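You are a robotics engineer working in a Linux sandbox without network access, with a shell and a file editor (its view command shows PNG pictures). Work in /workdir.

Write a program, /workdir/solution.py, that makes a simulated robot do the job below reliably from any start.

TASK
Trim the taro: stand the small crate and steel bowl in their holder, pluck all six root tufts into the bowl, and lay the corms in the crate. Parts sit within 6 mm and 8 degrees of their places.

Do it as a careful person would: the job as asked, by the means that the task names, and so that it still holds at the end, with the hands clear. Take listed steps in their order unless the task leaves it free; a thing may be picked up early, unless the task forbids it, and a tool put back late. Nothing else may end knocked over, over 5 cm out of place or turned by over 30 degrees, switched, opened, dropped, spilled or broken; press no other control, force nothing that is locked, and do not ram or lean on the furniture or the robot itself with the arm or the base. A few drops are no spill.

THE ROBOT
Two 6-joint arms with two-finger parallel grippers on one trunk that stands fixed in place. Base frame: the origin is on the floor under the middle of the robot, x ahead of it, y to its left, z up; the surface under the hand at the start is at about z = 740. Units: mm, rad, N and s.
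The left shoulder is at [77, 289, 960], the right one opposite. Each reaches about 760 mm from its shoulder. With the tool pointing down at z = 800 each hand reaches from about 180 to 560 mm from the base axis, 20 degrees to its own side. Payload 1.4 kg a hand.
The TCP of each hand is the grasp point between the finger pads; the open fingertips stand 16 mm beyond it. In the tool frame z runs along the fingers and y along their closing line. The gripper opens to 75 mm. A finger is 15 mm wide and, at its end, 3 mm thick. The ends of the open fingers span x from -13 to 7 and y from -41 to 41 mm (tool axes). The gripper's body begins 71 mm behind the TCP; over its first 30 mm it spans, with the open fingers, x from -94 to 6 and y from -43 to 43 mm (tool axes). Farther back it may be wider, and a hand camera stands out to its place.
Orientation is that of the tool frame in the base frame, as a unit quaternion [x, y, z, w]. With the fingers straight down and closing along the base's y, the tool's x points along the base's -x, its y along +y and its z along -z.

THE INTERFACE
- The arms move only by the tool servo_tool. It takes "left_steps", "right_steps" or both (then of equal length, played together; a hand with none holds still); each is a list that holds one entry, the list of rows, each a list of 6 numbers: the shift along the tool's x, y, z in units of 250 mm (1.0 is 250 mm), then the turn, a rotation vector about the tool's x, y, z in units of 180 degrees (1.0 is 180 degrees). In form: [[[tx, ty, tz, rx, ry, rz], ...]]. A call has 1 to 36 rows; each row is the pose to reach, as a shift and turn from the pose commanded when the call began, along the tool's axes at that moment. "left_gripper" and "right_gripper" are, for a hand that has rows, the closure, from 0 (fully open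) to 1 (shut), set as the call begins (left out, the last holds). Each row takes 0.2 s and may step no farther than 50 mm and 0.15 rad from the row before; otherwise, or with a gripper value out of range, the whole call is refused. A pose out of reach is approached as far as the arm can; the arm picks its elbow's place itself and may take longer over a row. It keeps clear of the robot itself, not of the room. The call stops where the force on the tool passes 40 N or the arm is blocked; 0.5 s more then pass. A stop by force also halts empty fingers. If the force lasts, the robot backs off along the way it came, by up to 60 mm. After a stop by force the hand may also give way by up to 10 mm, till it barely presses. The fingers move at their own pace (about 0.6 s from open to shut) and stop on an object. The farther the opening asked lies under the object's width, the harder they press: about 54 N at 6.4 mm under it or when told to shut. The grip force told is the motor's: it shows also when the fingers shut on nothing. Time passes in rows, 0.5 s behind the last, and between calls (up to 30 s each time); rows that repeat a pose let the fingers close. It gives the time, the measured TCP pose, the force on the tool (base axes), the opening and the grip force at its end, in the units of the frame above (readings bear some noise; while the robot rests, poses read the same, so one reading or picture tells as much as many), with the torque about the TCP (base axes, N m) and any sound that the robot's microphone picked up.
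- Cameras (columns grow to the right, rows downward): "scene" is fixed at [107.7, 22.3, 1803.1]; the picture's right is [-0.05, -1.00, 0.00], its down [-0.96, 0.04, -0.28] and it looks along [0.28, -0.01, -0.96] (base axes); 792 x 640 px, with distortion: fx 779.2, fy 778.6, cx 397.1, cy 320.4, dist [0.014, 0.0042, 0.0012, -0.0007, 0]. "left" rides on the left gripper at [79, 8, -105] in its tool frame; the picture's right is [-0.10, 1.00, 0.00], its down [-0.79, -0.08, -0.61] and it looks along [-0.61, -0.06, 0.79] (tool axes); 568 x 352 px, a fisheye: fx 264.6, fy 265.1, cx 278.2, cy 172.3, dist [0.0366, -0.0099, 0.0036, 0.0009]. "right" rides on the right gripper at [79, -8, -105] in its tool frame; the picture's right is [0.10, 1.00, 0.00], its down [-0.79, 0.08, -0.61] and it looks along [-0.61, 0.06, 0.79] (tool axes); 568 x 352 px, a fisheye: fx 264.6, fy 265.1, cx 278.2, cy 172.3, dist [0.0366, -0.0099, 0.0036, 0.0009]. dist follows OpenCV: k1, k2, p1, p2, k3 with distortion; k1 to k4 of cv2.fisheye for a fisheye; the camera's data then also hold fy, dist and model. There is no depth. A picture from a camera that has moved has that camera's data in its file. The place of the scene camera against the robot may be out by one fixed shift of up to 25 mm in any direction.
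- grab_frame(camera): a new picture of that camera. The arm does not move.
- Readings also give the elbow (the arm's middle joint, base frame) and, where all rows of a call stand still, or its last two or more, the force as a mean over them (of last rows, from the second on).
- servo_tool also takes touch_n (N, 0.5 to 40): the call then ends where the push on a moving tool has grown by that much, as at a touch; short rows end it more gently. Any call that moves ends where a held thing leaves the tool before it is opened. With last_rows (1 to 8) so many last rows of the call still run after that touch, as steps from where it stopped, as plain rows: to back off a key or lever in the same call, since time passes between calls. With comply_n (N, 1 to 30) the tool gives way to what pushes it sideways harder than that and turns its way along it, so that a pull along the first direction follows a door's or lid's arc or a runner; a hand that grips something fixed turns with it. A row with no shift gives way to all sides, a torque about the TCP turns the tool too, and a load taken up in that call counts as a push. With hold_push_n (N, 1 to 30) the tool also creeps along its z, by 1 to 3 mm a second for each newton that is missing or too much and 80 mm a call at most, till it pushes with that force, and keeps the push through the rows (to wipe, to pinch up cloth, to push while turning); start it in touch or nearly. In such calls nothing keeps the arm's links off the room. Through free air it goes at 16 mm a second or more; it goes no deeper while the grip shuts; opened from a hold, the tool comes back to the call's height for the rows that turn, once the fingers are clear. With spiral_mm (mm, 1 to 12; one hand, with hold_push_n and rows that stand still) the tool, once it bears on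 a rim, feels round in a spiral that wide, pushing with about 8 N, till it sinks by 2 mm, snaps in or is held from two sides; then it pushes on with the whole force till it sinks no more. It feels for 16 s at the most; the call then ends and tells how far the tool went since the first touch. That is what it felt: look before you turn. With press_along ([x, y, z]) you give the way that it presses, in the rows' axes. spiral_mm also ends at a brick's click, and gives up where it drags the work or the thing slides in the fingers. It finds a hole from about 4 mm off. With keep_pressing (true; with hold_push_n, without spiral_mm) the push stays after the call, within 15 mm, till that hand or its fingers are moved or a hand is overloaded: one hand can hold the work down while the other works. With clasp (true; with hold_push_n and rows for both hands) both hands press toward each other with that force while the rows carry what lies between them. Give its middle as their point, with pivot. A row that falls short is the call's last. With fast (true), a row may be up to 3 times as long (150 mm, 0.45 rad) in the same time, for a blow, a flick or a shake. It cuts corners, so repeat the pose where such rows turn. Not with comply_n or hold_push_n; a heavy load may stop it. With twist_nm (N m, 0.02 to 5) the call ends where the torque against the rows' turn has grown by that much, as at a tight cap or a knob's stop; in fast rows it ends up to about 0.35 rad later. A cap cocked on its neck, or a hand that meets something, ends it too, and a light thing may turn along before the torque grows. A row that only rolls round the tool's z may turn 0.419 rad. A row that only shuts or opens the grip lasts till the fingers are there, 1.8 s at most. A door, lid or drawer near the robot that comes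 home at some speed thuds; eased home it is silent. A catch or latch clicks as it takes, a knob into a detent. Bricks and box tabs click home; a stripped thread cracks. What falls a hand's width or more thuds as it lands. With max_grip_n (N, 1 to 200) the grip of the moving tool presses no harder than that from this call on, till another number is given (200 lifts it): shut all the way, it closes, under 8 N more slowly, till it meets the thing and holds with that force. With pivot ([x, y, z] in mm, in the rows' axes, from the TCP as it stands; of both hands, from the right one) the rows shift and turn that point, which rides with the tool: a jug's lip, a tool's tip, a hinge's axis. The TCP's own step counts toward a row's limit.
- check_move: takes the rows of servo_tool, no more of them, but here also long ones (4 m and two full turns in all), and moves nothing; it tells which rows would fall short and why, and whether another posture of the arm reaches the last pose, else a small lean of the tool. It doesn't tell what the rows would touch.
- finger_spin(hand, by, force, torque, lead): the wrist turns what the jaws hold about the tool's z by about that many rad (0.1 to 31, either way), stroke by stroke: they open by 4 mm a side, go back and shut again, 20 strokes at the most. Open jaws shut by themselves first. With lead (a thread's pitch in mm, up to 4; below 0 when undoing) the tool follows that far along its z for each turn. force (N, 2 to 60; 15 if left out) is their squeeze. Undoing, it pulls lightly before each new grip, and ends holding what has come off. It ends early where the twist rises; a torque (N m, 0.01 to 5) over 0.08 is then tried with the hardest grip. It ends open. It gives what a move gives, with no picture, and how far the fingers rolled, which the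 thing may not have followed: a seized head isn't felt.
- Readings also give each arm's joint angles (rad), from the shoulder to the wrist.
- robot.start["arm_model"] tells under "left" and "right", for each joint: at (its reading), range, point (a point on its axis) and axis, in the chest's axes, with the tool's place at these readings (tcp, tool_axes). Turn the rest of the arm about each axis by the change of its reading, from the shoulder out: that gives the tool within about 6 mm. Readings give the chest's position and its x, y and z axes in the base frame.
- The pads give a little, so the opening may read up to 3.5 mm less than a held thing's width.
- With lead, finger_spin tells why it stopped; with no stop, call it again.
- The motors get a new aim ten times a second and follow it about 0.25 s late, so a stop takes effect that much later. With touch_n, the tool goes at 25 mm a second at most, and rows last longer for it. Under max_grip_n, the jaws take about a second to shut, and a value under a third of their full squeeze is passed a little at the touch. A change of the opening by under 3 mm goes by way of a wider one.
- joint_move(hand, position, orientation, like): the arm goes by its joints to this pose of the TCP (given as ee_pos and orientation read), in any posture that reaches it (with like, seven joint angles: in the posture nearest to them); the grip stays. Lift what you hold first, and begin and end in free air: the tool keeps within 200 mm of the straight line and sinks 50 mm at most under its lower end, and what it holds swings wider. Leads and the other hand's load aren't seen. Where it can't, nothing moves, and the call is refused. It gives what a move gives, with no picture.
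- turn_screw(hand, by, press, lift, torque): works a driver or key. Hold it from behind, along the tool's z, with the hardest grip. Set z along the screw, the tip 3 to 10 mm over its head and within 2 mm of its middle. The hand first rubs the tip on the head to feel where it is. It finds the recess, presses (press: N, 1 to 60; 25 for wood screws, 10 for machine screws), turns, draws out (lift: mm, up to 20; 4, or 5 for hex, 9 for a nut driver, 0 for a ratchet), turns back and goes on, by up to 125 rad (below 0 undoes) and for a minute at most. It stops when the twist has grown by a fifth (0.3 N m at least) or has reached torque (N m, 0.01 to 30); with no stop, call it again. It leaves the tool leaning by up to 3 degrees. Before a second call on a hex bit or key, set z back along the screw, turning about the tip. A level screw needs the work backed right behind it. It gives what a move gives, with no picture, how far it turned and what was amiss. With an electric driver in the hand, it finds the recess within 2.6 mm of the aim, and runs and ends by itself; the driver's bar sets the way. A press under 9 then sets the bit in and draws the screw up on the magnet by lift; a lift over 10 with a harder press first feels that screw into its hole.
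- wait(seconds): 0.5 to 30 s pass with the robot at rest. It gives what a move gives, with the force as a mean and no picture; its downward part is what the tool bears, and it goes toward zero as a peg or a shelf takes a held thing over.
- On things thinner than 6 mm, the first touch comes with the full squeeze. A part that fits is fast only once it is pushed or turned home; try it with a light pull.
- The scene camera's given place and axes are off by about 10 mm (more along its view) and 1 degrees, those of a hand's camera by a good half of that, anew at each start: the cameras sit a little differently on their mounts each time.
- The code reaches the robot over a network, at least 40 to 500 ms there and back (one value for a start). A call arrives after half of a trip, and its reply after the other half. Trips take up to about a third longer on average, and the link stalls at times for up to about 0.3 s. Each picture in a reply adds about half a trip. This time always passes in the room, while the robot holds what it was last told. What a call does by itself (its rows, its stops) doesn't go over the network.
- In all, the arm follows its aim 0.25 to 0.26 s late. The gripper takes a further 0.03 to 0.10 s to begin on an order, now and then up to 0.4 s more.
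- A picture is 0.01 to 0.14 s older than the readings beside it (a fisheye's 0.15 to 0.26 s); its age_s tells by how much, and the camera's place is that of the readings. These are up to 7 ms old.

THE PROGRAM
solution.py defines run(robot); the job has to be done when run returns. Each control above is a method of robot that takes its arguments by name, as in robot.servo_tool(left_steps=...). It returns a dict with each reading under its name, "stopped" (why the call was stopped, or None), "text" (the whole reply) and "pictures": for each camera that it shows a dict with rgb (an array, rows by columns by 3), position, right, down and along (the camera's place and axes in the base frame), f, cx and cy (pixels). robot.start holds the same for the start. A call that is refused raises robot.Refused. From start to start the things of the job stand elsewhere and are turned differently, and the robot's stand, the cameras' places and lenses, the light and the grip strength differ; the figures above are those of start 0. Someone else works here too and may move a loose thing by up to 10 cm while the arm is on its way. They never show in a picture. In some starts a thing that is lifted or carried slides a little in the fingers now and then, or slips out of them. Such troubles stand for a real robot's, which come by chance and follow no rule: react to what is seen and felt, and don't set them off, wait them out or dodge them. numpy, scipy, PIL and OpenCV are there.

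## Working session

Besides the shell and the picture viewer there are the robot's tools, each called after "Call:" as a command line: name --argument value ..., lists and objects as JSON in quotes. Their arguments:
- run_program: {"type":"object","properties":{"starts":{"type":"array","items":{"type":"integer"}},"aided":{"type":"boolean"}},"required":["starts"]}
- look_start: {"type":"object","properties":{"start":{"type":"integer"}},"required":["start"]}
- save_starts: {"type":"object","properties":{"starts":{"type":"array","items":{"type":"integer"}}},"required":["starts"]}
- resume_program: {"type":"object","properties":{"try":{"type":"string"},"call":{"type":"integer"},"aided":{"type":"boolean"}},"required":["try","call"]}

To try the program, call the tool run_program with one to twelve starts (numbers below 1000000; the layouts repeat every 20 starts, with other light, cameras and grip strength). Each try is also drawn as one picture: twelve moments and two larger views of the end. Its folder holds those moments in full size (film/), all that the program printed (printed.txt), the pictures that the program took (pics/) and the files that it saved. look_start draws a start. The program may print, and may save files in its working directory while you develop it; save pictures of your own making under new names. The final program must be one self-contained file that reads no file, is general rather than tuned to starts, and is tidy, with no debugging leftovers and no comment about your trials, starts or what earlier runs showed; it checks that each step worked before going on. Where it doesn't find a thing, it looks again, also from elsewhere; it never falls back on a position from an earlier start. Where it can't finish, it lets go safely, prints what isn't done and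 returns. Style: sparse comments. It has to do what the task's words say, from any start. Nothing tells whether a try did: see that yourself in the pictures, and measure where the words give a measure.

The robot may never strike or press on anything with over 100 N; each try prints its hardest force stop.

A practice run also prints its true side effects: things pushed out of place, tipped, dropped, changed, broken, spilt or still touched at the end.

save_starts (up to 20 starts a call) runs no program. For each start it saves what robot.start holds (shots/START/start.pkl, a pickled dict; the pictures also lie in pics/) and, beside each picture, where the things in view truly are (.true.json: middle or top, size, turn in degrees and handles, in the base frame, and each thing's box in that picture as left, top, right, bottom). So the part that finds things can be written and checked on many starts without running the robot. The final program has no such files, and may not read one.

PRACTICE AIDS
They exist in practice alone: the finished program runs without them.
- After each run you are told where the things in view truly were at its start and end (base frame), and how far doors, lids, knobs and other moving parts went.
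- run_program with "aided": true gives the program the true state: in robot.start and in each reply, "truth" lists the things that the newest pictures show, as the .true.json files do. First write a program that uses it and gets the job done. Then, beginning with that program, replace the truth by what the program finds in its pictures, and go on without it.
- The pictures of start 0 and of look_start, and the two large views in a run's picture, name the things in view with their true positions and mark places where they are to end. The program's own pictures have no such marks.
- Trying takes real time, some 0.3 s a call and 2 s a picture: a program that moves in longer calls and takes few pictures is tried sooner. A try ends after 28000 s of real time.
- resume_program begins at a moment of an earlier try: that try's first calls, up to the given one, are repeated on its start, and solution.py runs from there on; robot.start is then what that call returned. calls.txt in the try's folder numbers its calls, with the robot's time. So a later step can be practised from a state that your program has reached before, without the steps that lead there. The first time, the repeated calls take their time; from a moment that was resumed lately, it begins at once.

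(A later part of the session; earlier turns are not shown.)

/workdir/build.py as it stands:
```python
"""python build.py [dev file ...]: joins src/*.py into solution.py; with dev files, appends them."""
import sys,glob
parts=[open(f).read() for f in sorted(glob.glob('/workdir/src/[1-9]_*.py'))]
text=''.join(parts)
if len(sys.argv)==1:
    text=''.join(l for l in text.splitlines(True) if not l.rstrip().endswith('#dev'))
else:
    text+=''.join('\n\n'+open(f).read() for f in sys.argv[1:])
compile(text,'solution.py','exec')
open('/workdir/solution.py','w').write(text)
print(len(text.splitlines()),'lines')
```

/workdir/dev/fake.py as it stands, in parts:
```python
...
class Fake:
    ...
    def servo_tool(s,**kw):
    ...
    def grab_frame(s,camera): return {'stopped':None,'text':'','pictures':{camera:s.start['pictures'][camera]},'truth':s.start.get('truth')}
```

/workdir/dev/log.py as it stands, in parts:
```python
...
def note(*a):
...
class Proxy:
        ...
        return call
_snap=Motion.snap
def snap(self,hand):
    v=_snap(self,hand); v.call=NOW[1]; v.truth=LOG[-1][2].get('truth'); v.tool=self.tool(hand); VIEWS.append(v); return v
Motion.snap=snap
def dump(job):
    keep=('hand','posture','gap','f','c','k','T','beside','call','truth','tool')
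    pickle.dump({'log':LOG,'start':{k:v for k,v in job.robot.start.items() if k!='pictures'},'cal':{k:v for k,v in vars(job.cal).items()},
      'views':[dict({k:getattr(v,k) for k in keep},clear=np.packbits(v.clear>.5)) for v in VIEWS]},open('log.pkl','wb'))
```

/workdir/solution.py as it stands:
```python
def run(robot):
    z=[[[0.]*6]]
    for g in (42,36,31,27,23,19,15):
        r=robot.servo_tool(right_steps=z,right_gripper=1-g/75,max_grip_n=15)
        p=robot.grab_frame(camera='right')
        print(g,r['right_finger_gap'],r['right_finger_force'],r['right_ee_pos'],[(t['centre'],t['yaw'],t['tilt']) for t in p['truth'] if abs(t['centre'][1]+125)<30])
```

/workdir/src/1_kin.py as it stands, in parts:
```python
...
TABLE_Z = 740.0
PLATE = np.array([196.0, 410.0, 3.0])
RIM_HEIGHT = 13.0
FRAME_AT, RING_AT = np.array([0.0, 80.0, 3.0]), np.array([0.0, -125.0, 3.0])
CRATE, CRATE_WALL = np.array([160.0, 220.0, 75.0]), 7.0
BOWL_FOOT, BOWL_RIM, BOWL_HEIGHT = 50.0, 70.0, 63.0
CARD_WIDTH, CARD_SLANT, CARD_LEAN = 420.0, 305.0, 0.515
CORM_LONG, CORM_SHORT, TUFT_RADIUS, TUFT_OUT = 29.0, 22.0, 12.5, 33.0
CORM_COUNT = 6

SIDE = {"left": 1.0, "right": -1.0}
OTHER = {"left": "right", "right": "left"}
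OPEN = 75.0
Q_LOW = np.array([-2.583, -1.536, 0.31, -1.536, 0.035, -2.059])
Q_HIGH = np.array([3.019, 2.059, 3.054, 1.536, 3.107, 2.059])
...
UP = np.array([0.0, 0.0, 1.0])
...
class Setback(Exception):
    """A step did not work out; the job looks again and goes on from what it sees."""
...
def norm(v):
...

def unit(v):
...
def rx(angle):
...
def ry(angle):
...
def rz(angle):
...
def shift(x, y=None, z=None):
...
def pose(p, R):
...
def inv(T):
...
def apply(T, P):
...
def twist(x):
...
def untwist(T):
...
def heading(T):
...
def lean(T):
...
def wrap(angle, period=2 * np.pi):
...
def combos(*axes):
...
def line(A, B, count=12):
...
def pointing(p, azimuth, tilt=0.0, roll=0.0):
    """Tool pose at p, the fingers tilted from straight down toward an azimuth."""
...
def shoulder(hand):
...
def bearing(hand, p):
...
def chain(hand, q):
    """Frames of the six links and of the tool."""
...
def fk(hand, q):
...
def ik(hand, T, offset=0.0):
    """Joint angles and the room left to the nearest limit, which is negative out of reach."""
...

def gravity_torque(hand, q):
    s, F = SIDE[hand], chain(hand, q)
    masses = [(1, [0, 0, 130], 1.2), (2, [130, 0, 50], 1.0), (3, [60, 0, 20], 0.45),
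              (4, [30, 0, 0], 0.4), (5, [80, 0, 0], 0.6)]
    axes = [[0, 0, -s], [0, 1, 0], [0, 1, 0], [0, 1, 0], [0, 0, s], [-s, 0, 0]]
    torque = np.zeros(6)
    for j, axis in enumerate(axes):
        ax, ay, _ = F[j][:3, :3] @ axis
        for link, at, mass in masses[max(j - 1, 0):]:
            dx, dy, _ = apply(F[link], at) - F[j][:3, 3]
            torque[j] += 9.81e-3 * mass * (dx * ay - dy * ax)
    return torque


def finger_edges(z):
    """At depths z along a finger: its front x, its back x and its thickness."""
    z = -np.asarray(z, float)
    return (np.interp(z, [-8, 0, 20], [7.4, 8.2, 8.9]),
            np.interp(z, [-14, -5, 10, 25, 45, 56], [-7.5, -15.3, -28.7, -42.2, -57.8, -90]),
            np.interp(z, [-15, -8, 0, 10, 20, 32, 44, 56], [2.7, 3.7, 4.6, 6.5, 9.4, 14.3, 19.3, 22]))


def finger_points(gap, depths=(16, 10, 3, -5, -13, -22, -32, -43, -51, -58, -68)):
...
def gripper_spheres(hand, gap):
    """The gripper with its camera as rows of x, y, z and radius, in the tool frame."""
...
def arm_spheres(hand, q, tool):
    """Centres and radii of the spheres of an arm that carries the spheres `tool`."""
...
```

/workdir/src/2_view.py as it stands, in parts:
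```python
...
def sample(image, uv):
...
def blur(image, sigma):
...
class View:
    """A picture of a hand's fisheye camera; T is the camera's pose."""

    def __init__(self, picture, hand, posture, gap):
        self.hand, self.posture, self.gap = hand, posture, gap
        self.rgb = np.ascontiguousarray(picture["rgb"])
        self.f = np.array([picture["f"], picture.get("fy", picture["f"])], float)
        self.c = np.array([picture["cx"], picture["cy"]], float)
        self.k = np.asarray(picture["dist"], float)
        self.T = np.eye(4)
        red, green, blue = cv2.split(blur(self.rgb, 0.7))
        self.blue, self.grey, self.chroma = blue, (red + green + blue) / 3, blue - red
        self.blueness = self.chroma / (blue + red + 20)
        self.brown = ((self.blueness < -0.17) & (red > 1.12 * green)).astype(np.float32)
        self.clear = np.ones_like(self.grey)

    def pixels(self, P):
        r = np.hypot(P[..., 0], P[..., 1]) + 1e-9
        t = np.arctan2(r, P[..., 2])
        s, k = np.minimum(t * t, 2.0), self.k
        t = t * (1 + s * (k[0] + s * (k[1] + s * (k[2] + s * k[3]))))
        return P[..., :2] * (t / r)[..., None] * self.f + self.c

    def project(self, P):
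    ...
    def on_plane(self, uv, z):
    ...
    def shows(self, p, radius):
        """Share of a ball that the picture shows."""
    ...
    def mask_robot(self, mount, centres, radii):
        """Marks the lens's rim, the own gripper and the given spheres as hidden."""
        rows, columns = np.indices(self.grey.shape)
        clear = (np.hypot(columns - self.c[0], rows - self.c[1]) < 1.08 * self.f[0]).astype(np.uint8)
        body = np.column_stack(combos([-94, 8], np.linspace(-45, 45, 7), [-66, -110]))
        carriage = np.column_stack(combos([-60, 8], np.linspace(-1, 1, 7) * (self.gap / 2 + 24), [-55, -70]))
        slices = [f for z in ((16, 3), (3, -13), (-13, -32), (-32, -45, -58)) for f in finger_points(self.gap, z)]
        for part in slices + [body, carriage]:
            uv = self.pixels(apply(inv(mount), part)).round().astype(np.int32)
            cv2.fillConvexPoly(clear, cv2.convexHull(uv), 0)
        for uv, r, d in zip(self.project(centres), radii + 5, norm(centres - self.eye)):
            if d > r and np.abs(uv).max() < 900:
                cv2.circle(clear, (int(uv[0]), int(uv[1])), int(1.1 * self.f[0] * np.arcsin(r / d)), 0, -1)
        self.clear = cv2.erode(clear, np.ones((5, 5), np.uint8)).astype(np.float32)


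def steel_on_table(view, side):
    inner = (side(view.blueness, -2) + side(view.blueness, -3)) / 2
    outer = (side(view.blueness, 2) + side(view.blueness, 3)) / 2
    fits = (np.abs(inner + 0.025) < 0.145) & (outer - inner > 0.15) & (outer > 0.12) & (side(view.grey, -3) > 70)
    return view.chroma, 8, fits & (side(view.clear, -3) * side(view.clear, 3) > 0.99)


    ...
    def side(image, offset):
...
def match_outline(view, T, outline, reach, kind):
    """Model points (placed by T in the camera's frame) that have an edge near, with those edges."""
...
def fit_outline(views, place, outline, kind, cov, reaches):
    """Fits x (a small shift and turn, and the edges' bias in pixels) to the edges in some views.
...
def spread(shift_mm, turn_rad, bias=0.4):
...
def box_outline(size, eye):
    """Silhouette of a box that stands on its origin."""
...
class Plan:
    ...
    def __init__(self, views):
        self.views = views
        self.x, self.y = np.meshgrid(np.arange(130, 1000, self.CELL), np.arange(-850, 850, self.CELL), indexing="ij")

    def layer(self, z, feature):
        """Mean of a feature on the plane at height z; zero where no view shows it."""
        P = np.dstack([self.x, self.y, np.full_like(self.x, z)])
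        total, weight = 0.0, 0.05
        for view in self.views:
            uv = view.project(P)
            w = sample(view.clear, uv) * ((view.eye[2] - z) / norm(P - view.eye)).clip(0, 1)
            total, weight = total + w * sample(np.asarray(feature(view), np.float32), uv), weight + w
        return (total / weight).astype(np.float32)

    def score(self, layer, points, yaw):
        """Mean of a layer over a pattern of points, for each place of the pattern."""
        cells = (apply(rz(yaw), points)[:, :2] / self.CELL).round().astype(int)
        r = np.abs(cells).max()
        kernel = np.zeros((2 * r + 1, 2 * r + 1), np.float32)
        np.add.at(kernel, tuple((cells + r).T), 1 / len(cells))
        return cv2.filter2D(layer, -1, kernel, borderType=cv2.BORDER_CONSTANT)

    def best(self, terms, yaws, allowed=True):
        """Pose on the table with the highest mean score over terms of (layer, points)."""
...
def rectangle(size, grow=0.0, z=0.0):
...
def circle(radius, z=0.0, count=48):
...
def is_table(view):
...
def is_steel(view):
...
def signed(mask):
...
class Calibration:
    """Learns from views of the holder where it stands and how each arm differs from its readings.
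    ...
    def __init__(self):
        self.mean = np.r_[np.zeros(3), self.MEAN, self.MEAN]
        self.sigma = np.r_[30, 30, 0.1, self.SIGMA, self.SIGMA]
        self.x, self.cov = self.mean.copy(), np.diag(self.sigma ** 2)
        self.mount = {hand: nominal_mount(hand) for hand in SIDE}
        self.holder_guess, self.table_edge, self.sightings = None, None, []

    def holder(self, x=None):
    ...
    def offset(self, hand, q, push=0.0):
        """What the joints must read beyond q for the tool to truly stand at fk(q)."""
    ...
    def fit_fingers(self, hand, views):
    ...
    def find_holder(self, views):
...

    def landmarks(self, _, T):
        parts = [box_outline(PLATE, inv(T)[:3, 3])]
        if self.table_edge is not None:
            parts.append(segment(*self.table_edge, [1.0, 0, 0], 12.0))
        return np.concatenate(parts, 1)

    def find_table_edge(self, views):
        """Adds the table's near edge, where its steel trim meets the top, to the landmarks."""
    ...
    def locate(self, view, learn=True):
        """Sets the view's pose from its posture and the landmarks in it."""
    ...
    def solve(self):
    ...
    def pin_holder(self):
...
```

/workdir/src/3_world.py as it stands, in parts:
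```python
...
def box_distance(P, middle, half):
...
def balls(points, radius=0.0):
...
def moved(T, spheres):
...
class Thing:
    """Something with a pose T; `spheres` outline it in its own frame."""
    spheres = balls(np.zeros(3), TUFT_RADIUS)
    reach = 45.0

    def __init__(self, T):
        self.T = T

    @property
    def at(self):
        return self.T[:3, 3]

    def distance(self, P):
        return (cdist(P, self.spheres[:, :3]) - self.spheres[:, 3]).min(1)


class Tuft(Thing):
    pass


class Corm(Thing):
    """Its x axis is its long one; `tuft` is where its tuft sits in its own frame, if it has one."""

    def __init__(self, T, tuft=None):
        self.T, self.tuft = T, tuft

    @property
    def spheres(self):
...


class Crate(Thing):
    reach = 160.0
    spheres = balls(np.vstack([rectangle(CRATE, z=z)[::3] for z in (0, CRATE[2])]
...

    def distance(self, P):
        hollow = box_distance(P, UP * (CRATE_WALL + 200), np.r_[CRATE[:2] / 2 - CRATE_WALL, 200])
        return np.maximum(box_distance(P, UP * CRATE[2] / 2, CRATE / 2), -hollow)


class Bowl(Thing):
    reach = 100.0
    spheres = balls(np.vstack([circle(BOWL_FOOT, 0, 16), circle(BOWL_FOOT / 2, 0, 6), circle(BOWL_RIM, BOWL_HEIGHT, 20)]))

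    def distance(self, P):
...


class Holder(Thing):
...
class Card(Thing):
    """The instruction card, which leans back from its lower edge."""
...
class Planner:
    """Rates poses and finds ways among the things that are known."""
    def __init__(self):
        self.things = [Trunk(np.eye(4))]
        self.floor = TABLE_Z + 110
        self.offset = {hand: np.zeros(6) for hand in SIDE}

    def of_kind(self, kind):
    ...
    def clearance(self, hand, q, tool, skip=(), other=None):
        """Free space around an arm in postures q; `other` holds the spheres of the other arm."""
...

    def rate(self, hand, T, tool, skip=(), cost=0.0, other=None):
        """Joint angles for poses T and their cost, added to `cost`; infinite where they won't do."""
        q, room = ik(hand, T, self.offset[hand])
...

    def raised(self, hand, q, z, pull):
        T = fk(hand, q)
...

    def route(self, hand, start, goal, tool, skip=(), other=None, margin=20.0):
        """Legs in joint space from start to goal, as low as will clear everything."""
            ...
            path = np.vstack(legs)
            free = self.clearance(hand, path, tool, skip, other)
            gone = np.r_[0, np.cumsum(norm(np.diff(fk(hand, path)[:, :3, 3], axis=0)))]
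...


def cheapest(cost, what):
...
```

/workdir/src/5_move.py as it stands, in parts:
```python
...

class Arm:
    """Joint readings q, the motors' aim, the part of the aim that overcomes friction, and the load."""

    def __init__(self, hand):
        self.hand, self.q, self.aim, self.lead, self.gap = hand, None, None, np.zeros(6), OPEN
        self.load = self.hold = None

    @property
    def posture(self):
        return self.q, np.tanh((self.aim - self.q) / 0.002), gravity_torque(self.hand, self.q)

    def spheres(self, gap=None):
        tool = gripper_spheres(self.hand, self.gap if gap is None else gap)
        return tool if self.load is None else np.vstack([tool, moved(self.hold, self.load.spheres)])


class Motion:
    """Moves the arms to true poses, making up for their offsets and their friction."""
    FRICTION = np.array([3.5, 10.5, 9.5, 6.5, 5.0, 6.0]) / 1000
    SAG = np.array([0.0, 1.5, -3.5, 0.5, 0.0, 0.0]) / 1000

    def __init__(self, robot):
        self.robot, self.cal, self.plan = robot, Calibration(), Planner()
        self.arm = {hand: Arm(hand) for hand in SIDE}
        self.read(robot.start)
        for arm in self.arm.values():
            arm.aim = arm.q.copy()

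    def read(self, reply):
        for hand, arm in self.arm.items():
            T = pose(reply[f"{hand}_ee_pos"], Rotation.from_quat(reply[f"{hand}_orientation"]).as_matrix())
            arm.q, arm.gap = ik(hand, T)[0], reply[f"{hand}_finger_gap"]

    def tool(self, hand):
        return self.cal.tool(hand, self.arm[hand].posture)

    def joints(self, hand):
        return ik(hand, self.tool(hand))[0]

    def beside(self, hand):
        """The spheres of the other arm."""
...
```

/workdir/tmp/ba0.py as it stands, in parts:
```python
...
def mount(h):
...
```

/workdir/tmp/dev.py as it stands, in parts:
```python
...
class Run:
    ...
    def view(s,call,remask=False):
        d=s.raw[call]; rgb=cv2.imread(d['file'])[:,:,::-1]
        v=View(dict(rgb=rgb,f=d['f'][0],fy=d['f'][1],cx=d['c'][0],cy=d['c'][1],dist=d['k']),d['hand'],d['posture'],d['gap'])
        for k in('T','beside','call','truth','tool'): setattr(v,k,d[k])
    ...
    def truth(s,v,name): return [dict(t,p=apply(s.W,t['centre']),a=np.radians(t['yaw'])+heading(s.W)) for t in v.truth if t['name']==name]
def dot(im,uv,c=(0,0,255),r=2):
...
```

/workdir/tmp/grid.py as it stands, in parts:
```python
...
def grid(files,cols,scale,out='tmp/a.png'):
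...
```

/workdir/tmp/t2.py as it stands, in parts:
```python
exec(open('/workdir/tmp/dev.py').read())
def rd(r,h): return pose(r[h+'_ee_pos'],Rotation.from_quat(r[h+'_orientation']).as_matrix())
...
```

```bash
cd /workdir; python - <<'EOF'
s=open('src/2_view.py').read()
a=s.index("        red, green, blue = cv2.split(blur(self.rgb, 0.7))"); b=s.index("    def pixels(self, P):")
s=s[:a]+'''        self.clear = np.ones(self.rgb.shape[:2], np.float32)
        self.develop(gain)

    def develop(self, gain):
        red, green, blue = cv2.split(blur(self.rgb * gain, 0.7))
        self.blue, self.grey, self.chroma = blue, (red + green + blue) / 3, blue - red
        self.blueness = self.chroma / (blue + red + 20)
        self.brown = ((self.blueness < -0.12) & (red > 1.08 * green) & (red < 2.2 * green)).astype(np.float32)

    @cached_property
    def roots(self):
        """From 0 to 1, how much each pixel looks like a tuft: brownish and full of fine detail."""
        light, disc = np.log(blur(self.rgb[..., :2].mean(-1), 0.5) + 12), cv2.getStructuringElement(cv2.MORPH_ELLIPSE, (5, 5))
        detail = blur(cv2.morphologyEx(light, cv2.MORPH_CLOSE, disc) - cv2.morphologyEx(light, cv2.MORPH_OPEN, disc), 1.0)
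        return np.clip((detail - 0.06) / 0.12, 0, 1) * np.clip(3 * blur(self.brown, 2.0), 0, 1)

'''+s[b:]
s=s.replace("def __init__(self, picture, hand, posture, gap):","def __init__(self, picture, hand, posture, gap, gain):")
s=s.replace("< 1.08 * self.f[0]).astype","< 1.1 * self.f[0]).astype")
s=s.replace('''        carriage = np.column_stack(combos([-60, 8], np.linspace(-1, 1, 7) * (self.gap / 2 + 24), [-55, -70]))
''','')
s=s.replace("(-13, -32), (-32, -45, -58)) for f","(-13, -32), (-32, -45, -58, -68)) for f").replace("slices + [body, carriage]","slices + [body]")
a=s.index("    def layer(self, z, feature):"); b=s.index("    def score(self, layer, points, yaw):")
s=s[:a]+'''    def layer(self, z, feature, known=lambda view: view.clear):
        """Mean of a feature on the plane at height z, steep views counting most; zero where none shows it."""
        total, weight = 0.0, 0.02
        for view in self.views:
            if (view, z) not in self.sights:
                P = np.dstack([self.x, self.y, np.full_like(self.x, z)])
                self.sights[view, z] = view.project(P).astype(np.float32), ((view.eye[2] - z) / norm(P - view.eye)).clip(0, 1) ** 3
            uv, steep = self.sights[view, z]
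            w = sample(known(view), uv) * steep
            total, weight = total + w * sample(np.asarray(feature(view), np.float32), uv), weight + w
        return (total / weight).astype(np.float32)

'''+s[b:]
s=s.replace("        self.views = views\n        self.x","        self.views, self.sights = views, {}\n        self.x")
s=s.replace('''        self.holder_guess, self.table_edge''','''        self.gain = {hand: np.ones(3) for hand in SIDE}
        self.holder_guess, self.table_edge''')
s=s.replace('''    def landmarks(self, _, T):''','''    def balance(self, hand, views):
        """Sets the camera's colours so that the holder looks grey."""
        colours = []
        for view in views:
            uv = view.project(apply(self.holder(), rectangle(PLATE, -55)))
            steel = sample(view.clear * is_steel(view), uv) > 0.9
            colours += list(np.column_stack([sample(c, uv) for c in cv2.split(blur(view.rgb, 1))])[steel])
        if len(colours) > 30:
            self.gain[hand] = 1 / np.median(colours / np.mean(colours, 1, keepdims=True), 0)

    def landmarks(self, _, T):''')
s=s.replace("fits = (np.abs(inner + 0.025) < 0.145)","fits = (np.abs(inner) < 0.16)")
open('src/2_view.py','w').write(s)
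EOF
cat > src/4_find.py <<'EOF'


# ---------------------------------------------------------------- finding things

def dark_on_light(view, side):
    inner, outer = np.maximum(side(view.blue, -2), side(view.blue, -4)), np.minimum(side(view.blue, 2), side(view.blue, 4))
    return view.blue, 10, (inner < 75) & (outer - inner > 25) & (side(view.clear, -3) * side(view.clear, 3) > 0.99)


def brown_on_any(view, side):
    fits = (side(view.brown, -3) > 0.5) & (side(view.brown, 3) < 0.5)
    return view.blueness, 0.04, fits & (side(view.clear, -2) * side(view.clear, 2) > 0.99)


def lip_on_any(view, side):
    """The bowl's rim, which is lighter or greyer than what lies outside it."""
    fits = (np.abs(side(view.blueness, -3)) < 0.15) & (side(view.grey, -2) > 45)
    return view.lip, 8, fits & (side(view.clear, -3) * side(view.clear, 3) > 0.99)


def crate_outline(_, T):
    return box_outline(CRATE, inv(T)[:3, 3])


def bowl_outline(*_):
    outward = circle(1.0, count=90)
    return np.array([circle(BOWL_RIM, BOWL_HEIGHT, 90), np.cross(UP, outward), outward])


def corm_outline(_, T):
    axes = np.array([CORM_LONG, CORM_SHORT, CORM_SHORT])
    eye = inv(T)[:3, 3] / axes
    a = unit(np.cross(eye, [0.3, 0.5, 0.1]))
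    ring = circle(np.sqrt(1 - 1 / (eye @ eye)), count=40) @ [a, np.cross(unit(eye), a), np.zeros(3)]
    return np.array([(ring + eye / (eye @ eye)) * axes, unit(np.cross(eye, ring) * axes), unit(ring * axes)])


def fit_pose(views, T, outline, kind, cov, reaches):
    x, share, _ = fit_outline(views, lambda v, x: inv(v.T) @ T @ twist(x), outline, kind, cov, reaches)
    return T @ twist(x), share


def fit_vessel(views, thing, T, free=False):
    """Pose of the crate or the bowl near T, on level ground or else free, and the share of its outline found."""
    outline, kind = (crate_outline, dark_on_light) if isinstance(thing, Crate) else (bowl_outline, lip_on_any)
    turn = 0.1 if isinstance(thing, Crate) else 1e-4
    cov = spread([10, 10, 6], [0.06, 0.06, turn], 0.3) if free else spread([15, 15, 1], [0.004, 0.004, turn], 0.3)
    return fit_pose(views, T, outline, kind, cov, (14, 8, 5, 3, 3))


def fit_corm(views, T, held=False):
    """Pose of a corm near T, on level ground or else held, and the share of its outline found."""
    if held:
        return fit_pose(views, T, corm_outline, brown_on_any, spread(4, [1e-3, 0.2, 0.2], 2), (14, 8, 6, 5))
    level = shift(T[:3, 3]) @ rz(heading(T))
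    return max((fit_pose(views, level @ rz(turn), corm_outline, brown_on_any, spread([10, 10, 2], [1e-3, 0.05, 0.5], 1.5),
                         (12, 8, 5, 4)) for turn in (0, 1.05, -1.05)), key=lambda fit: fit[1])


def root_score(views, P, corm_at=None):
    """How much balls at the points P look like a tuft, leaving out views in which the corm hides them."""
    total, weight = 0.0, 0.1
    for view in views:
        scale, uv = view.scale(P.mean(0)), view.project(P)
        rows, columns = np.indices((41, 41)) - 20
        disc = np.clip((TUFT_RADIUS * scale - np.hypot(rows, columns) * 2) / 3 + 0.5, 0, 1).astype(np.float32)
        roots, clear = (cv2.filter2D(cv2.resize(image, None, fx=0.5, fy=0.5, interpolation=cv2.INTER_AREA), -1, disc / disc.sum())
                        for image in (view.roots * view.clear, view.clear))
        w = sample(view.clear, uv) * scale ** 2
        if corm_at is not None:
            w = w * np.clip(2 * (unit(P - corm_at) @ unit(view.eye - corm_at)) + 1.3, 0, 1)
        total, weight = total + w * sample(roots, uv / 2 - 0.25), weight + w * sample(clear, uv / 2 - 0.25)
    return total / weight


def fit_tuft(views, guess, corm_at=None):
    """Place of a tuft near a guess, on a corm or else on level ground, and its score."""
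    P = guess + np.column_stack(combos(*[np.arange(-10, 10.1)] * 3))
    off = P[:, 2] - guess[2] if corm_at is None else norm(P - corm_at) - TUFT_OUT
    score = root_score(views, P, corm_at)
    liked = score - 0.003 * off ** 2
    return np.average(P, 0, np.exp((liked - liked.max()) / 0.01)), score[liked.argmax()]


def find_tuft(views, corm):
    """Sets where the corm's tuft is, or None."""
    around, up = combos(np.arange(0, 2 * np.pi, 0.15), np.arange(-0.35, 1.57, 0.12))
    P = corm.at + TUFT_OUT * np.c_[np.cos(up) * np.cos(around), np.cos(up) * np.sin(around), np.sin(up)]
    at, score = fit_tuft(views, P[np.argmax(root_score(views, P, corm.at) + 0.08 * np.sin(up))], corm.at)
    corm.tuft = apply(inv(corm.T), at) if score > 0.45 else None
    return score


def best_views(views, p, radius, count=4):
    rated = [(view.shows(p, radius) ** 2 * view.scale(p) * unit(view.eye - p)[2], view) for view in views]
    return [view for worth, view in sorted(rated, key=lambda r: -r[0])[:count] if worth > 0.05]


def disc(radius, z=0.0):
    return np.vstack([circle(r, z, int(r) + 4) for r in np.arange(radius, 0, -6.0)])


class Survey(Plan):
    """Finds the things on the table in a set of views."""

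    def __init__(self, views, holder):
        super().__init__(views)
        self.holder = holder
        self.cells = np.dstack([self.x, self.y, np.full_like(self.x, TABLE_Z)])
        self.on_holder = apply(inv(holder), self.cells)
        self.allowed = box_distance(self.on_holder, *TABLE_TOP) < 1

    def card(self):
        terms = []
        for z in (14, 40):
            light = self.layer(TABLE_Z + z, lambda v: 1.0 * (is_steel(v) & (v.grey > 90)) - is_table(v))
            x, half = z * np.tan(CARD_LEAN), CARD_WIDTH / 2
            terms += [(light, np.linspace([x, -half + 8, 0], [x, half - 8, 0], 40)),
                      (-light / 2, np.array([[x, s * (half + d), 0] for s in (-1, 1) for d in (8, 14, 20)]))]
        terms.append((self.layer(TABLE_Z, is_table), np.linspace([-9, -half, 0], [-9, half, 0], 40)))
        behind = (self.on_holder[..., 0] > PLATE[0] / 2 - 10) & self.allowed
        score, T = self.best(terms, heading(self.holder) + np.radians(np.arange(-24, 25, 2)), behind)
        card = Card(T @ shift(-5, 0, 0), CARD_WIDTH + 20) if score > 0.45 else Card(self.holder @ shift(100, 0, 0), 600)
        self.allowed &= box_distance(apply(inv(card.T), self.cells), [300, 0, 0], [300, card.width / 2, 9]) > 0
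        return card

    def crate(self):
        low, high = (self.layer(TABLE_Z + z, lambda v: signed(v.blue < 70)) for z in (0, CRATE[2]))
        terms = [(high, rectangle(CRATE, -5)), (high, rectangle(CRATE, -25)), (low, rectangle(CRATE, -8)),
                 (-high, rectangle(CRATE, 14)), (-low, rectangle(CRATE, 14))]
        score, T = self.best(terms, np.radians(np.arange(0, 180, 5)), self.allowed)
        return self.vessel(Crate(T), score > 0.3, "crate")

    def bowl(self):
        z = TABLE_Z + BOWL_HEIGHT
        inside = self.layer(z, lambda v: signed((v.blueness < 0.13) & (v.grey > 25)))
        edge = self.layer(z, lambda v: np.clip((cv2.dilate(v.lip, np.ones((5, 5))) - cv2.erode(v.lip, np.ones((5, 5)))) / 40, 0, 1))
        terms = [(inside, disc(BOWL_RIM - 6)), (-inside / 2, circle(BOWL_RIM + 12)), (2 * edge, circle(BOWL_RIM)),
                 (-edge, circle(BOWL_RIM + 16)), (-edge, circle(BOWL_RIM - 14))]
        score, T = self.best(terms, [0.0], self.allowed)
        return self.vessel(Bowl(T), score > 0.3, "bowl")

    def vessel(self, thing, seen, name):
        views = best_views(self.views, thing.at + 60 * UP, 90)
        if seen and views:
            thing.T, share = fit_vessel(views, thing, thing.T, free=self.ground(thing.at) > TABLE_Z)
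            if share > 0.3:
                return thing
        raise Setback(f"the {name} is not in sight")

    def ground(self, p):
        return TABLE_Z + PLATE[2] * (box_distance(apply(inv(self.holder), p) * [1, 1, 0], 0.0, PLATE / 2) < 0)

    def produce(self, crate, bowl):
        """The corms, and the tufts that lie loose outside the bowl."""
        known, found = {view: view.clear.copy() for view in self.views}, []

        def explain(p, radius):
            for view in self.views:
                u, v = view.project(p)
                cv2.circle(known[view], (int(u), int(v)), int(1.1 * radius * view.scale(p)), 0, -1)

        def peaks(z, feature, radius, least):
            allowed = self.allowed & (norm(self.cells[..., :2] - bowl.at[:2]) > BOWL_RIM)
            for _ in range(12):
                score, T = self.best([(self.layer(TABLE_Z + z, feature, known.get), disc(radius))], [0.0], allowed)
                if score < least:
                    return
                allowed &= norm(self.cells - T[:3, 3]) > radius + 8
                inside = (np.abs(apply(inv(crate.T), T[:3, 3])[:2]) < CRATE[:2] / 2).all()
                yield np.r_[T[:2, 3], self.ground(T[:3, 3]) + z + CRATE_FLOOR * inside]

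        explain(bowl.at + 30 * UP, 45)
        for p in peaks(CORM_SHORT - 2, lambda v: v.brown, 18, 0.55):
            views = best_views(self.views, p, 35, 3)
            T, share = fit_corm(views, shift(p)) if views else (None, 0)
            if share > 0.2 and all(norm(T[:3, 3] - other.at) > 32 for other in found):
                found.append(Corm(T))
                find_tuft(views, found[-1])
                for *centre, radius in moved(T, found[-1].spheres):
                    explain(centre, radius + 3)
        for p in peaks(TUFT_RADIUS, lambda v: v.roots, 8, 0.4):
            views = best_views(self.views, p, 15, 3)
            at, score = fit_tuft(views, p) if views else (None, 0)
            if score > 0.45:
                found.append(Tuft(shift(at)))
                explain(at, TUFT_RADIUS + 6)
        return found
EOF
python - <<'EOF'
s=open('/workdir/src/1_kin.py').read()
s=s.replace("CRATE, CRATE_WALL = np.array([160.0, 220.0, 75.0]), 7.0","CRATE, CRATE_WALL, CRATE_FLOOR = np.array([160.0, 220.0, 75.0]), 6.5, 5.0")
s=s.replace("PLATE = np.array","TABLE_TOP = np.array([73.0, 0.0, 0.0]), np.array([330.0, 660.0, 9.0])\nPLATE = np.array")
open('/workdir/src/1_kin.py','w').write(s)
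s=open('/workdir/src/2_view.py').read()
s=s.replace("        self.brown = ((","        self.lip = self.chroma - self.grey\n        self.brown = ((")
open('/workdir/src/2_view.py','w').write(s)
s=open('/workdir/tmp/dev.py').read()
s=s.replace("d['posture'],d['gap'])","d['posture'],d['gap'],s.cal.gain[d['hand']])")
open('/workdir/tmp/dev.py','w').write(s)
EOF
cat > tmp/sv.py <<'EOF'
exec(open('/workdir/tmp/dev.py').read())
def near(ts,p): return min(ts,key=lambda t:norm(t['p'][:2]-p[:2]))
for name in sys.argv[2:]:
    R=Run(name); n=int(sys.argv[1]); V=[R.view(c,True) for c in R.calls[:18]]
    if (R.cal.gain['left']==1).all():
        for h in SIDE: R.cal.balance(h,[v for v in V if v.hand==h])
        for v in V: v.develop(R.cal.gain[v.hand])
    V=V[:n]; t=time.time(); S=Survey(V,R.cal.holder()); card=S.card(); crate=S.crate(); bowl=S.bowl(); t1=time.time(); F=S.produce(crate,bowl)
    class T0: truth=R.D['start']['truth']
    c=R.truth(T0,'small crate')[0]; b=R.truth(T0,'steel bowl')[0]
    print(name,'t %.1f %.1f'%(t1-t,time.time()-t1),'card',apply(inv(R.cal.holder()),card.at)[:2].round(),round(np.degrees(heading(card.T))),card.width,'crate',(crate.at-c['p']+[0,0,37.5]).round(1),round(np.degrees(wrap(heading(crate.T)-c['a']-np.pi/2,np.pi)),1),'bowl',(bowl.at-b['p']+[0,0,31.5]).round(1))
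    out=[]
    for f in F:
        if isinstance(f,Tuft): out.append('LOOSE %s'%f.at.round()); continue
        c=near(R.truth(T0,'taro corm'),f.at)
        out.append('%.0f/%.0f°/%s'%(norm(f.at-c['p']),abs(np.degrees(wrap(heading(f.T)-c['a'],np.pi))),'NONE' if f.tuft is None else '%.0f'%norm(apply(f.T,f.tuft)-near(R.truth(T0,'root tuft'),apply(f.T,f.tuft))['p'])))
    print('   ',len(F),*out)
EOF
python tmp/sv.py 18 005_start0 005_start1 005_start7 005_start10;python tmp/sv.py 6 005_start0 005_start1 005_start7 005_start10
```

```text
005_start0 t 1.6 1.4 card [147.  16.] 3 440.0 crate [ 0.3  0.1 -1.6] 0.4 bowl [-1.3  3.9  0.7]
    6 5/0°/1 3/6°/5 2/17°/2 2/4°/2 2/1°/3 3/1°/2
005_start1 t 1.6 1.2 card [142.  96.] -1 440.0 crate [-0.5  1.  -0.7] 0.4 bowl [-1.2  2.6  0.4]
    6 4/2°/1 1/11°/3 3/4°/5 1/12°/2 2/5°/2 2/1°/1
005_start7 t 1.6 1.5 card [158.  46.] 7 440.0 crate [-1.4  0.6 -1.5] -0.3 bowl [ 0.6  0.2 -0.2]
    6 3/11°/6 2/7°/NONE 4/3°/1 3/5°/2 2/11°/3 1/9°/3
005_start10 t 2.0 1.5 card [162. -16.] 2 440.0 crate [ 0.3  0.3 -0.8] 1.3 bowl [-1.8  3.4  0.8]
    6 1/13°/2 3/3°/2 3/7°/2 2/6°/4 2/16°/3 3/10°/5
005_start0 t 1.2 1.0 card [143.  21.] 1 440.0 crate [ 0.3  0.1 -1.6] 0.4 bowl [-2.4  4.4  0.5]
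    6 2/1°/2 1/4°/5 2/7°/1 2/12°/3 1/4°/3 2/1°/2
005_start1 t 1.2 0.9 card [132.  96.] -1 440.0 crate [-0.5  0.7 -1.1] 0.2 bowl [-3.2  4.   0.6]
    6 1/10°/3 1/3°/3 1/13°/1 1/3°/5 2/1°/5 1/1°/2
005_start7 t 1.2 0.8 card [143.  46.] 7 440.0 crate [-1.9  0.9 -1.2] -0.1 bowl [-1.3 -2.1  0.4]
    6 1/2°/NONE 3/6°/9 5/2°/4 2/6°/3 2/14°/5 2/4°/3
005_start10 t 1.3 0.9 card [152. -15.] 0 440.0 crate [-1.   1.1  0.2] 0.7 bowl [-3.8  4.5  1. ]
    6 2/4°/2 2/0°/5 2/9°/3 3/0°/1 1/14°/3 2/13°/NONE
```

```bash
cd /workdir; cat > tmp/t2.py <<'EOF'
exec(open('/workdir/tmp/dev.py').read())
data=[]
for s in (0,1,7,10):
    R=Run(f'005_start{s}'); V=[R.view(c,True) for c in R.calls[:18]+R.calls[-7:-5]]
    for h in SIDE: R.cal.balance(h,[v for v in V if v.hand==h])
    for v in V: v.develop(R.cal.gain[v.hand])
    for v in V[18:]: R.cal.locate(v,False)
    class T0: truth=R.D['start']['truth']
    b=R.truth(T0,'steel bowl')[0]; data.append((V,shift(b['p'][0],b['p'][1],740)@rz(b['a'])))
ims=[]
for V,T in data:
    P=[]
    for v in V:
        if v.shows(T[:3,3]+60*UP,70)>.5 and norm(v.eye-T[:3,3])<420:
            p,e,n,_=match_outline(v,inv(v.T)@T,bowl_outline(),8,lip_on_any); P.append((v,e))
    def res(x):
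        out=[]
        for v,e in P:
            w=apply(inv(T),v.on_plane(e,740+x[2]))[:,:2]-x[:2]; a=np.arctan2(w[:,1],w[:,0]); out.append(norm(w)-x[3]-x[4]*np.cos(2*a)-x[5]*np.sin(2*a))
        return np.concatenate(out)
    x=least_squares(res,[0,0,63,70,0,0],loss='cauchy',f_scale=.7).x; print(len(P),x,np.median(np.abs(res(x))))
    for v,e in P[-3:]:
        im=v.rgb[...,::-1].copy(); u=v.project(T[:3,3]+60*UP).astype(int); im=cv2.resize(im,None,fx=2,fy=2); dot(im,e*2+.5,r=1); ims.append(cv2.getRectSubPix(im,(340,260),(2.*u[0],2.*u[1])))
grid(ims,4,1)
EOF
python tmp/t2.py
```

```text
2 [ 0.59 -0.46 62.99 71.47  0.89  0.39] 0.2046042185930157
2 [ 1.18 -0.22 63.09 71.35  0.27  0.38] 0.17659740903994836
2 [-1.37  1.57 62.49 72.5   0.09 -0.58] 0.323570792760611
2 [ 1.54 -3.29 64.5  70.56 -1.14  0.01] 0.2545715435489343
```

View /workdir/tmp/a.png

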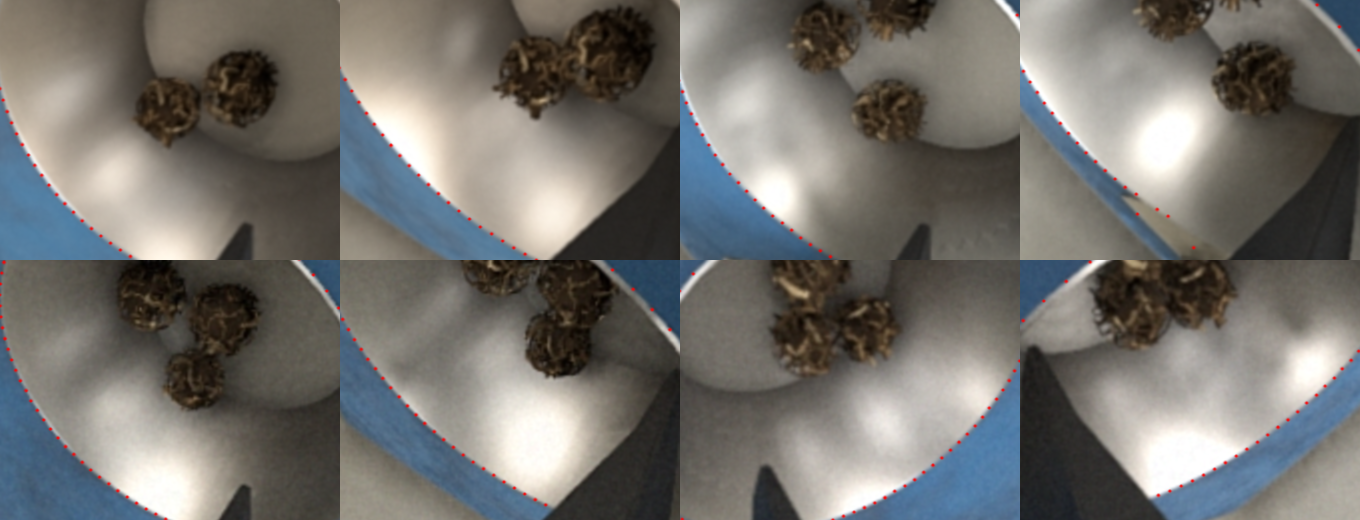

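```bash
cd /workdir; python - <<'EOF'
s=open('src/1_kin.py').read()
s=s.replace("50.0, 70.0, 63.0","50.0, 71.5, 63.0")
s=s.replace("CORM_COUNT = 6\n","CORM_COUNT = 6\nCELLS = np.array([[x, y] for x in (31.0, -31.0) for y in (-66.0, 0.0, 66.0)])\n")
a=s.index("def gravity_torque"); b=s.index("def finger_edges")
s=s[:a]+'''def levers(hand, q, link, p):
    """Torque on each joint per newton that hangs at the point p of a link."""
    s, F = SIDE[hand], chain(hand, q)
    axes = [[0, 0, -s], [0, 1, 0], [0, 1, 0], [0, 1, 0], [0, 0, s], [-s, 0, 0]]
    axes = np.array([f[:3, :3] @ axis for f, axis in zip(F, axes)])
    d = (apply(F[link], p) - np.array(F)[:6, :3, 3]) / 1000
    return (d[:, 0] * axes[:, 1] - d[:, 1] * axes[:, 0]) * (np.arange(6) <= link)


def gravity_torque(hand, q):
    masses = [(1, [0, 0, 130], 1.2), (2, [130, 0, 50], 1.0), (3, [60, 0, 20], 0.45),
              (4, [30, 0, 0], 0.4), (5, [80, 0, 0], 0.6)]
    return sum(9.81 * mass * levers(hand, q, link, p) for link, p, mass in masses)


'''+s[b:]
open('src/1_kin.py','w').write(s)

s=open('src/3_world.py').read()
s=s.replace('''    """Something with a pose T; `spheres` outline it in its own frame."""
    spheres = balls(np.zeros(3), TUFT_RADIUS)
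    reach = 45.0
''','''    """Something with a pose T; `spheres` outline it in its own frame, within `reach` of its origin."""
    spheres, reach, weight = balls(np.zeros(3)), 45.0, 0.0
''')
s=s.replace('''class Tuft(Thing):
    pass
''','''class Tuft(Thing):
    name, widths = "tuft", (14, 32)
    spheres = balls(np.zeros(3), TUFT_RADIUS)
''')
s=s.replace('''    def __init__(self, T, tuft=None):
        self.T, self.tuft = T, tuft
''','''    name, widths, weight = "corm", (30, 62), 0.6

    def __init__(self, T):
        self.T, self.tuft, self.bare = T, None, False
''').replace('''if it has one."""

    name''','''if one was seen."""
    name''')
s=s.replace('''class Crate(Thing):
    reach = 160.0''','''class Crate(Thing):
    name, widths, reach, weight, hand, place = "crate", (3, 11), 160.0, 2.2, "left", FRAME_AT''')
s=s.replace('''class Bowl(Thing):
    reach = 100.0''','''class Bowl(Thing):
    name, widths, reach, weight, hand, place = "bowl", (1, 8), 100.0, 1.5, "right", RING_AT''')
s=s.replace('''    def distance(self, P):
        hollow''','''    def holds(self, p):
        return (np.abs(apply(inv(self.T), p)[..., :2]) < CRATE[:2] / 2).all(-1)

    def distance(self, P):
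        hollow''')
s=s.replace("UP * (CRATE_WALL + 200)","UP * (CRATE_FLOOR + 200)")
s=s.replace('''    def distance(self, P):
        p, wall''','''    def holds(self, p):
        return norm(p[..., :2] - self.at[:2]) < BOWL_RIM - 10

    def distance(self, P):
        p, wall''')
s=s.replace('''    def distance(self, P):
        return box_distance(P, 0.0, np.r_[PLATE[:2] / 2, RIM_HEIGHT])''','''    def distance(self, P):
        frame = np.maximum(box_distance(P, FRAME_AT, np.r_[CRATE[:2] / 2 + 10, RIM_HEIGHT - PLATE[2]]),
                           -box_distance(P, FRAME_AT, np.r_[CRATE[:2] / 2 + 3, 500]))
        ring = box_distance(np.c_[norm(P[:, :2] - RING_AT[:2]), P[:, 2]], [BOWL_FOOT + 7.5, 0], [3.5, RIM_HEIGHT])
        return np.minimum(box_distance(P, 0.0, np.r_[PLATE[:2] / 2, PLATE[2]]), np.minimum(frame, ring))''')
a=s.index("    def rate(self"); b=s.index("    def raised")
s=s[:a]+'''    def rate(self, hand, stages, cost=0.0, skip=(), other=None, enough=1):
        """Costs of candidates that each pass through stages of (poses, tool spheres).

        Infinite for those that won't do, and for some of those beyond the `enough` cheapest.
        """
        cost, postures = cost + self.whim * self.random.random(len(stages[0][0])), []
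        for T, _ in stages:
            q, room = ik(hand, T, self.offset[hand])
            cost = np.where(room > 0.02, cost + 4 * np.exp(-np.abs(room) / 0.07) / len(stages), np.inf)
            postures.append(q)
        total, order = np.full(len(cost), np.inf), np.argsort(cost)[:np.isfinite(cost).sum()]
        for first in range(0, len(order), 100):
            part = order[first:first + 100]
            if (total < cost[part[0]] + first / 500).sum() >= enough:
                break
            total[part] = cost[part]
            for q, (_, tool) in zip(postures, stages):
                if len(part):
                    free = self.clearance(hand, q[part], tool, skip, other)
                    total[part] += np.where(free > 0, 8 * np.exp(-np.abs(free) / 5) / np.sqrt(len(stages)), np.inf)
                    part = part[free > 0]
        return total

'''+s[b:]
s=s.replace("        self.floor = TABLE_Z + 110\n","        self.floor = TABLE_Z + 110\n        self.random, self.whim = np.random.default_rng(0), 0.0\n")
open('src/3_world.py','w').write(s)

s=open('src/4_find.py').read()
s=s.replace('''                inside = (np.abs(apply(inv(crate.T), T[:3, 3])[:2]) < CRATE[:2] / 2).all()
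                yield np.r_[T[:2, 3], self.ground(T[:3, 3]) + z + CRATE_FLOOR * inside]''','''                yield np.r_[T[:2, 3], self.ground(T[:3, 3]) + z + CRATE_FLOOR * crate.holds(T[:3, 3])]''')
open('src/4_find.py','w').write(s)

s=open('src/5_move.py').read()
s=s[:s.index("class Arm:")]+'''class Arm:
    """Joint readings q, the motors' aim, and the load with its pose `hold` in the tool's frame."""
    FRICTION = np.array([4.0, 12.0, 9.0, 6.0, 7.0, 5.0]) / 1000
    STIFFNESS = np.array([80.0, 80.0, 80.0, 10.0, 10.0, 10.0])
    DROOP = np.array([0.0, 0.0, -3.0, 0.0, 0.0, 0.0]) / 1000

    def __init__(self, hand):
        self.hand, self.q, self.aim, self.gap = hand, None, None, OPEN
        self.carry(None)

    def carry(self, load, hold=None):
        self.load, self.hold, self.held_gap, self.weight = load, hold, self.gap, load.weight if load else 0.0

    def sag(self, q):
        """How far the aim must lie from the posture q to bear the load."""
        return self.DROOP - (self.weight * levers(self.hand, q, 6, self.hold[:3, 3]) / self.STIFFNESS if self.load else 0)

    @property
    def lead(self):
        """The part of the aim that bears on the joints' friction."""
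        return self.aim - self.q - self.sag(self.q)

    @property
    def posture(self):
        return self.q, np.tanh((self.aim - self.q) / 0.002), gravity_torque(self.hand, self.q)

    def spheres(self, gap=None):
        tool = gripper_spheres(self.hand, self.gap if gap is None else gap)
        return np.vstack([tool, moved(self.hold, self.load.spheres)]) if self.load else tool


class Motion:
    """Moves the arms to true poses, making up for their offsets and their friction."""

    def __init__(self, robot):
        self.robot, self.cal, self.plan = robot, Calibration(), Planner()
        self.arm = {hand: Arm(hand) for hand in SIDE}
        self.read(robot.start)
        for arm in self.arm.values():
            arm.aim = arm.q.copy()

    def read(self, reply):
        for hand, arm in self.arm.items():
            arm.q, arm.gap = np.delete(reply[f"{hand}_joint angles"], 2), reply[f"{hand}_finger_gap"]

    def tool(self, hand):
        return self.cal.tool(hand, self.arm[hand].posture)

    def joints(self, hand):
        return ik(hand, self.tool(hand))[0]

    def held(self, hand):
        return self.tool(hand) @ self.arm[hand].hold

    def beside(self, hand, load=True):
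        """The spheres of the other arm."""
        arm = self.arm[OTHER[hand]]
        return arm_spheres(arm.hand, self.joints(arm.hand), arm.spheres() if load else gripper_spheres(arm.hand, arm.gap))

    def servo(self, aims, **options):
        """Plays rows of joint aims; raises a Setback where an arm is stopped or loses its load."""
        count = len(next(iter(aims.values())))
        for part in np.array_split(np.arange(count), (count + 35) // 36):
            steps = {}
            for hand, rows in aims.items():
                d = untwist(inv(fk(hand, self.arm[hand].aim)) @ fk(hand, rows[part]))
                steps[f"{hand}_steps"] = [(d / np.repeat([250, np.pi], 3)).tolist()]
            try:
                reply = self.robot.servo_tool(**steps, **options)
            except self.robot.Refused as refusal:
                raise Setback(f"a move was refused: {refusal}") from refusal
            self.read(reply)
            trouble = reply["stopped"] or next((key for key in reply if "out of reach" in key), None)
            for hand, rows in aims.items():
                self.arm[hand].aim = self.arm[hand].q.copy() if trouble else rows[part[-1]]
            for arm in self.arm.values():
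                if arm.load and arm.gap < 0.45 * arm.held_gap:
                    trouble = f"the {arm.load.name} slipped from the {arm.hand} hand"
                    arm.carry(None)
            if trouble:
                raise Setback(trouble)

    def aims_along(self, hand, legs):
        """Aims for legs of true joint angles that begin where the arm stands."""
        arm, path = self.arm[hand], np.vstack(legs)
        first = arm.q + arm.sag(arm.q) - self.joints(hand)
        last = self.cal.offset(hand, path[-1]) + arm.sag(path[-1])
        gone = np.r_[0, np.cumsum(norm(np.diff(path, axis=0)) + 1e-9)]
        path = path + first + np.outer(gone / gone[-1], last - first)
        aims, lead = [arm.aim], arm.lead
        for step, q in zip(np.diff(path, axis=0), path[1:]):
            lead = np.clip(lead + 8 * step, -arm.FRICTION, arm.FRICTION)
            aims.append(q + lead)
        aims, ends = np.clip(aims, Q_LOW + 0.003, Q_HIGH - 0.003), np.cumsum([len(leg) for leg in legs])
        return [aims[max(a - 1, 0):b] for a, b in zip(np.r_[0, ends], ends)]

    def follow(self, ways, step, rest=0, **options):
        """Moves each hand along its legs by `step` mm a row at most, easing into each leg's end."""
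        rows = {hand: [] for hand in ways}
        for hand, legs in ways.items():
            for aims in self.aims_along(hand, legs):
                T = fk(hand, aims)
                d = untwist(inv(T[:-1]) @ T[1:])
                effort = np.maximum(norm(d[:, :3]) / step, norm(d[:, 3:]) / min(0.135, step / 200))
                effort = np.r_[0, np.cumsum(effort + 1e-9)]
                eased = effort[-1] - min(0.25, effort[-1] / 4)
                at = np.r_[np.linspace(0, eased, int(eased) + 2)[1:], effort[-1]]
                rows[hand] += list(np.column_stack([np.interp(at, effort, a) for a in aims.T]))
        count = max(len(r) for r in rows.values()) + rest
        self.servo({hand: np.array(r + r[-1:] * (count - len(r))) for hand, r in rows.items()}, **options)

    def go(self, hand, T, gap=None, margin=20.0, rest=0):
        """Takes a free way to the pose T, and sets the opening on the way."""
        arm = self.arm[hand]
        tool = arm.spheres(None if gap is None else max(gap, arm.gap))
        legs = self.plan.route(hand, self.joints(hand), ik(hand, T)[0], tool, self.beside(hand), margin)
        self.follow({hand: legs}, 32 if arm.load else 45, rest, **({} if gap is None else {f"{hand}_gripper": 1 - gap / OPEN}))

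    def slide(self, goals, step=14.0, rest=0):
        """Moves each hand straight to its pose."""
        self.follow({hand: [ik(hand, line(self.tool(hand), T))[0]] for hand, T in goals.items()}, step, rest)

    def settle(self, hand, T, tolerance=1.5, lever=60.0, tries=4):
        """Corrects the hand's pose till it is near T; gives what is left of the error."""
        arm = self.arm[hand]
        for attempt in range(tries + 1):
            weights, now = np.repeat([1, lever], 3), self.tool(hand)
            miss = untwist(inv(now) @ T) * weights
            if norm(miss) < tolerance or attempt == tries:
                return norm(miss[:3])
            J = (untwist(inv(fk(hand, arm.q)) @ fk(hand, arm.q + 1e-4 * np.eye(6))) * weights / 1e-4).T
            options = []
            for free in itertools.product((0, 1), repeat=6):
                A = J * free
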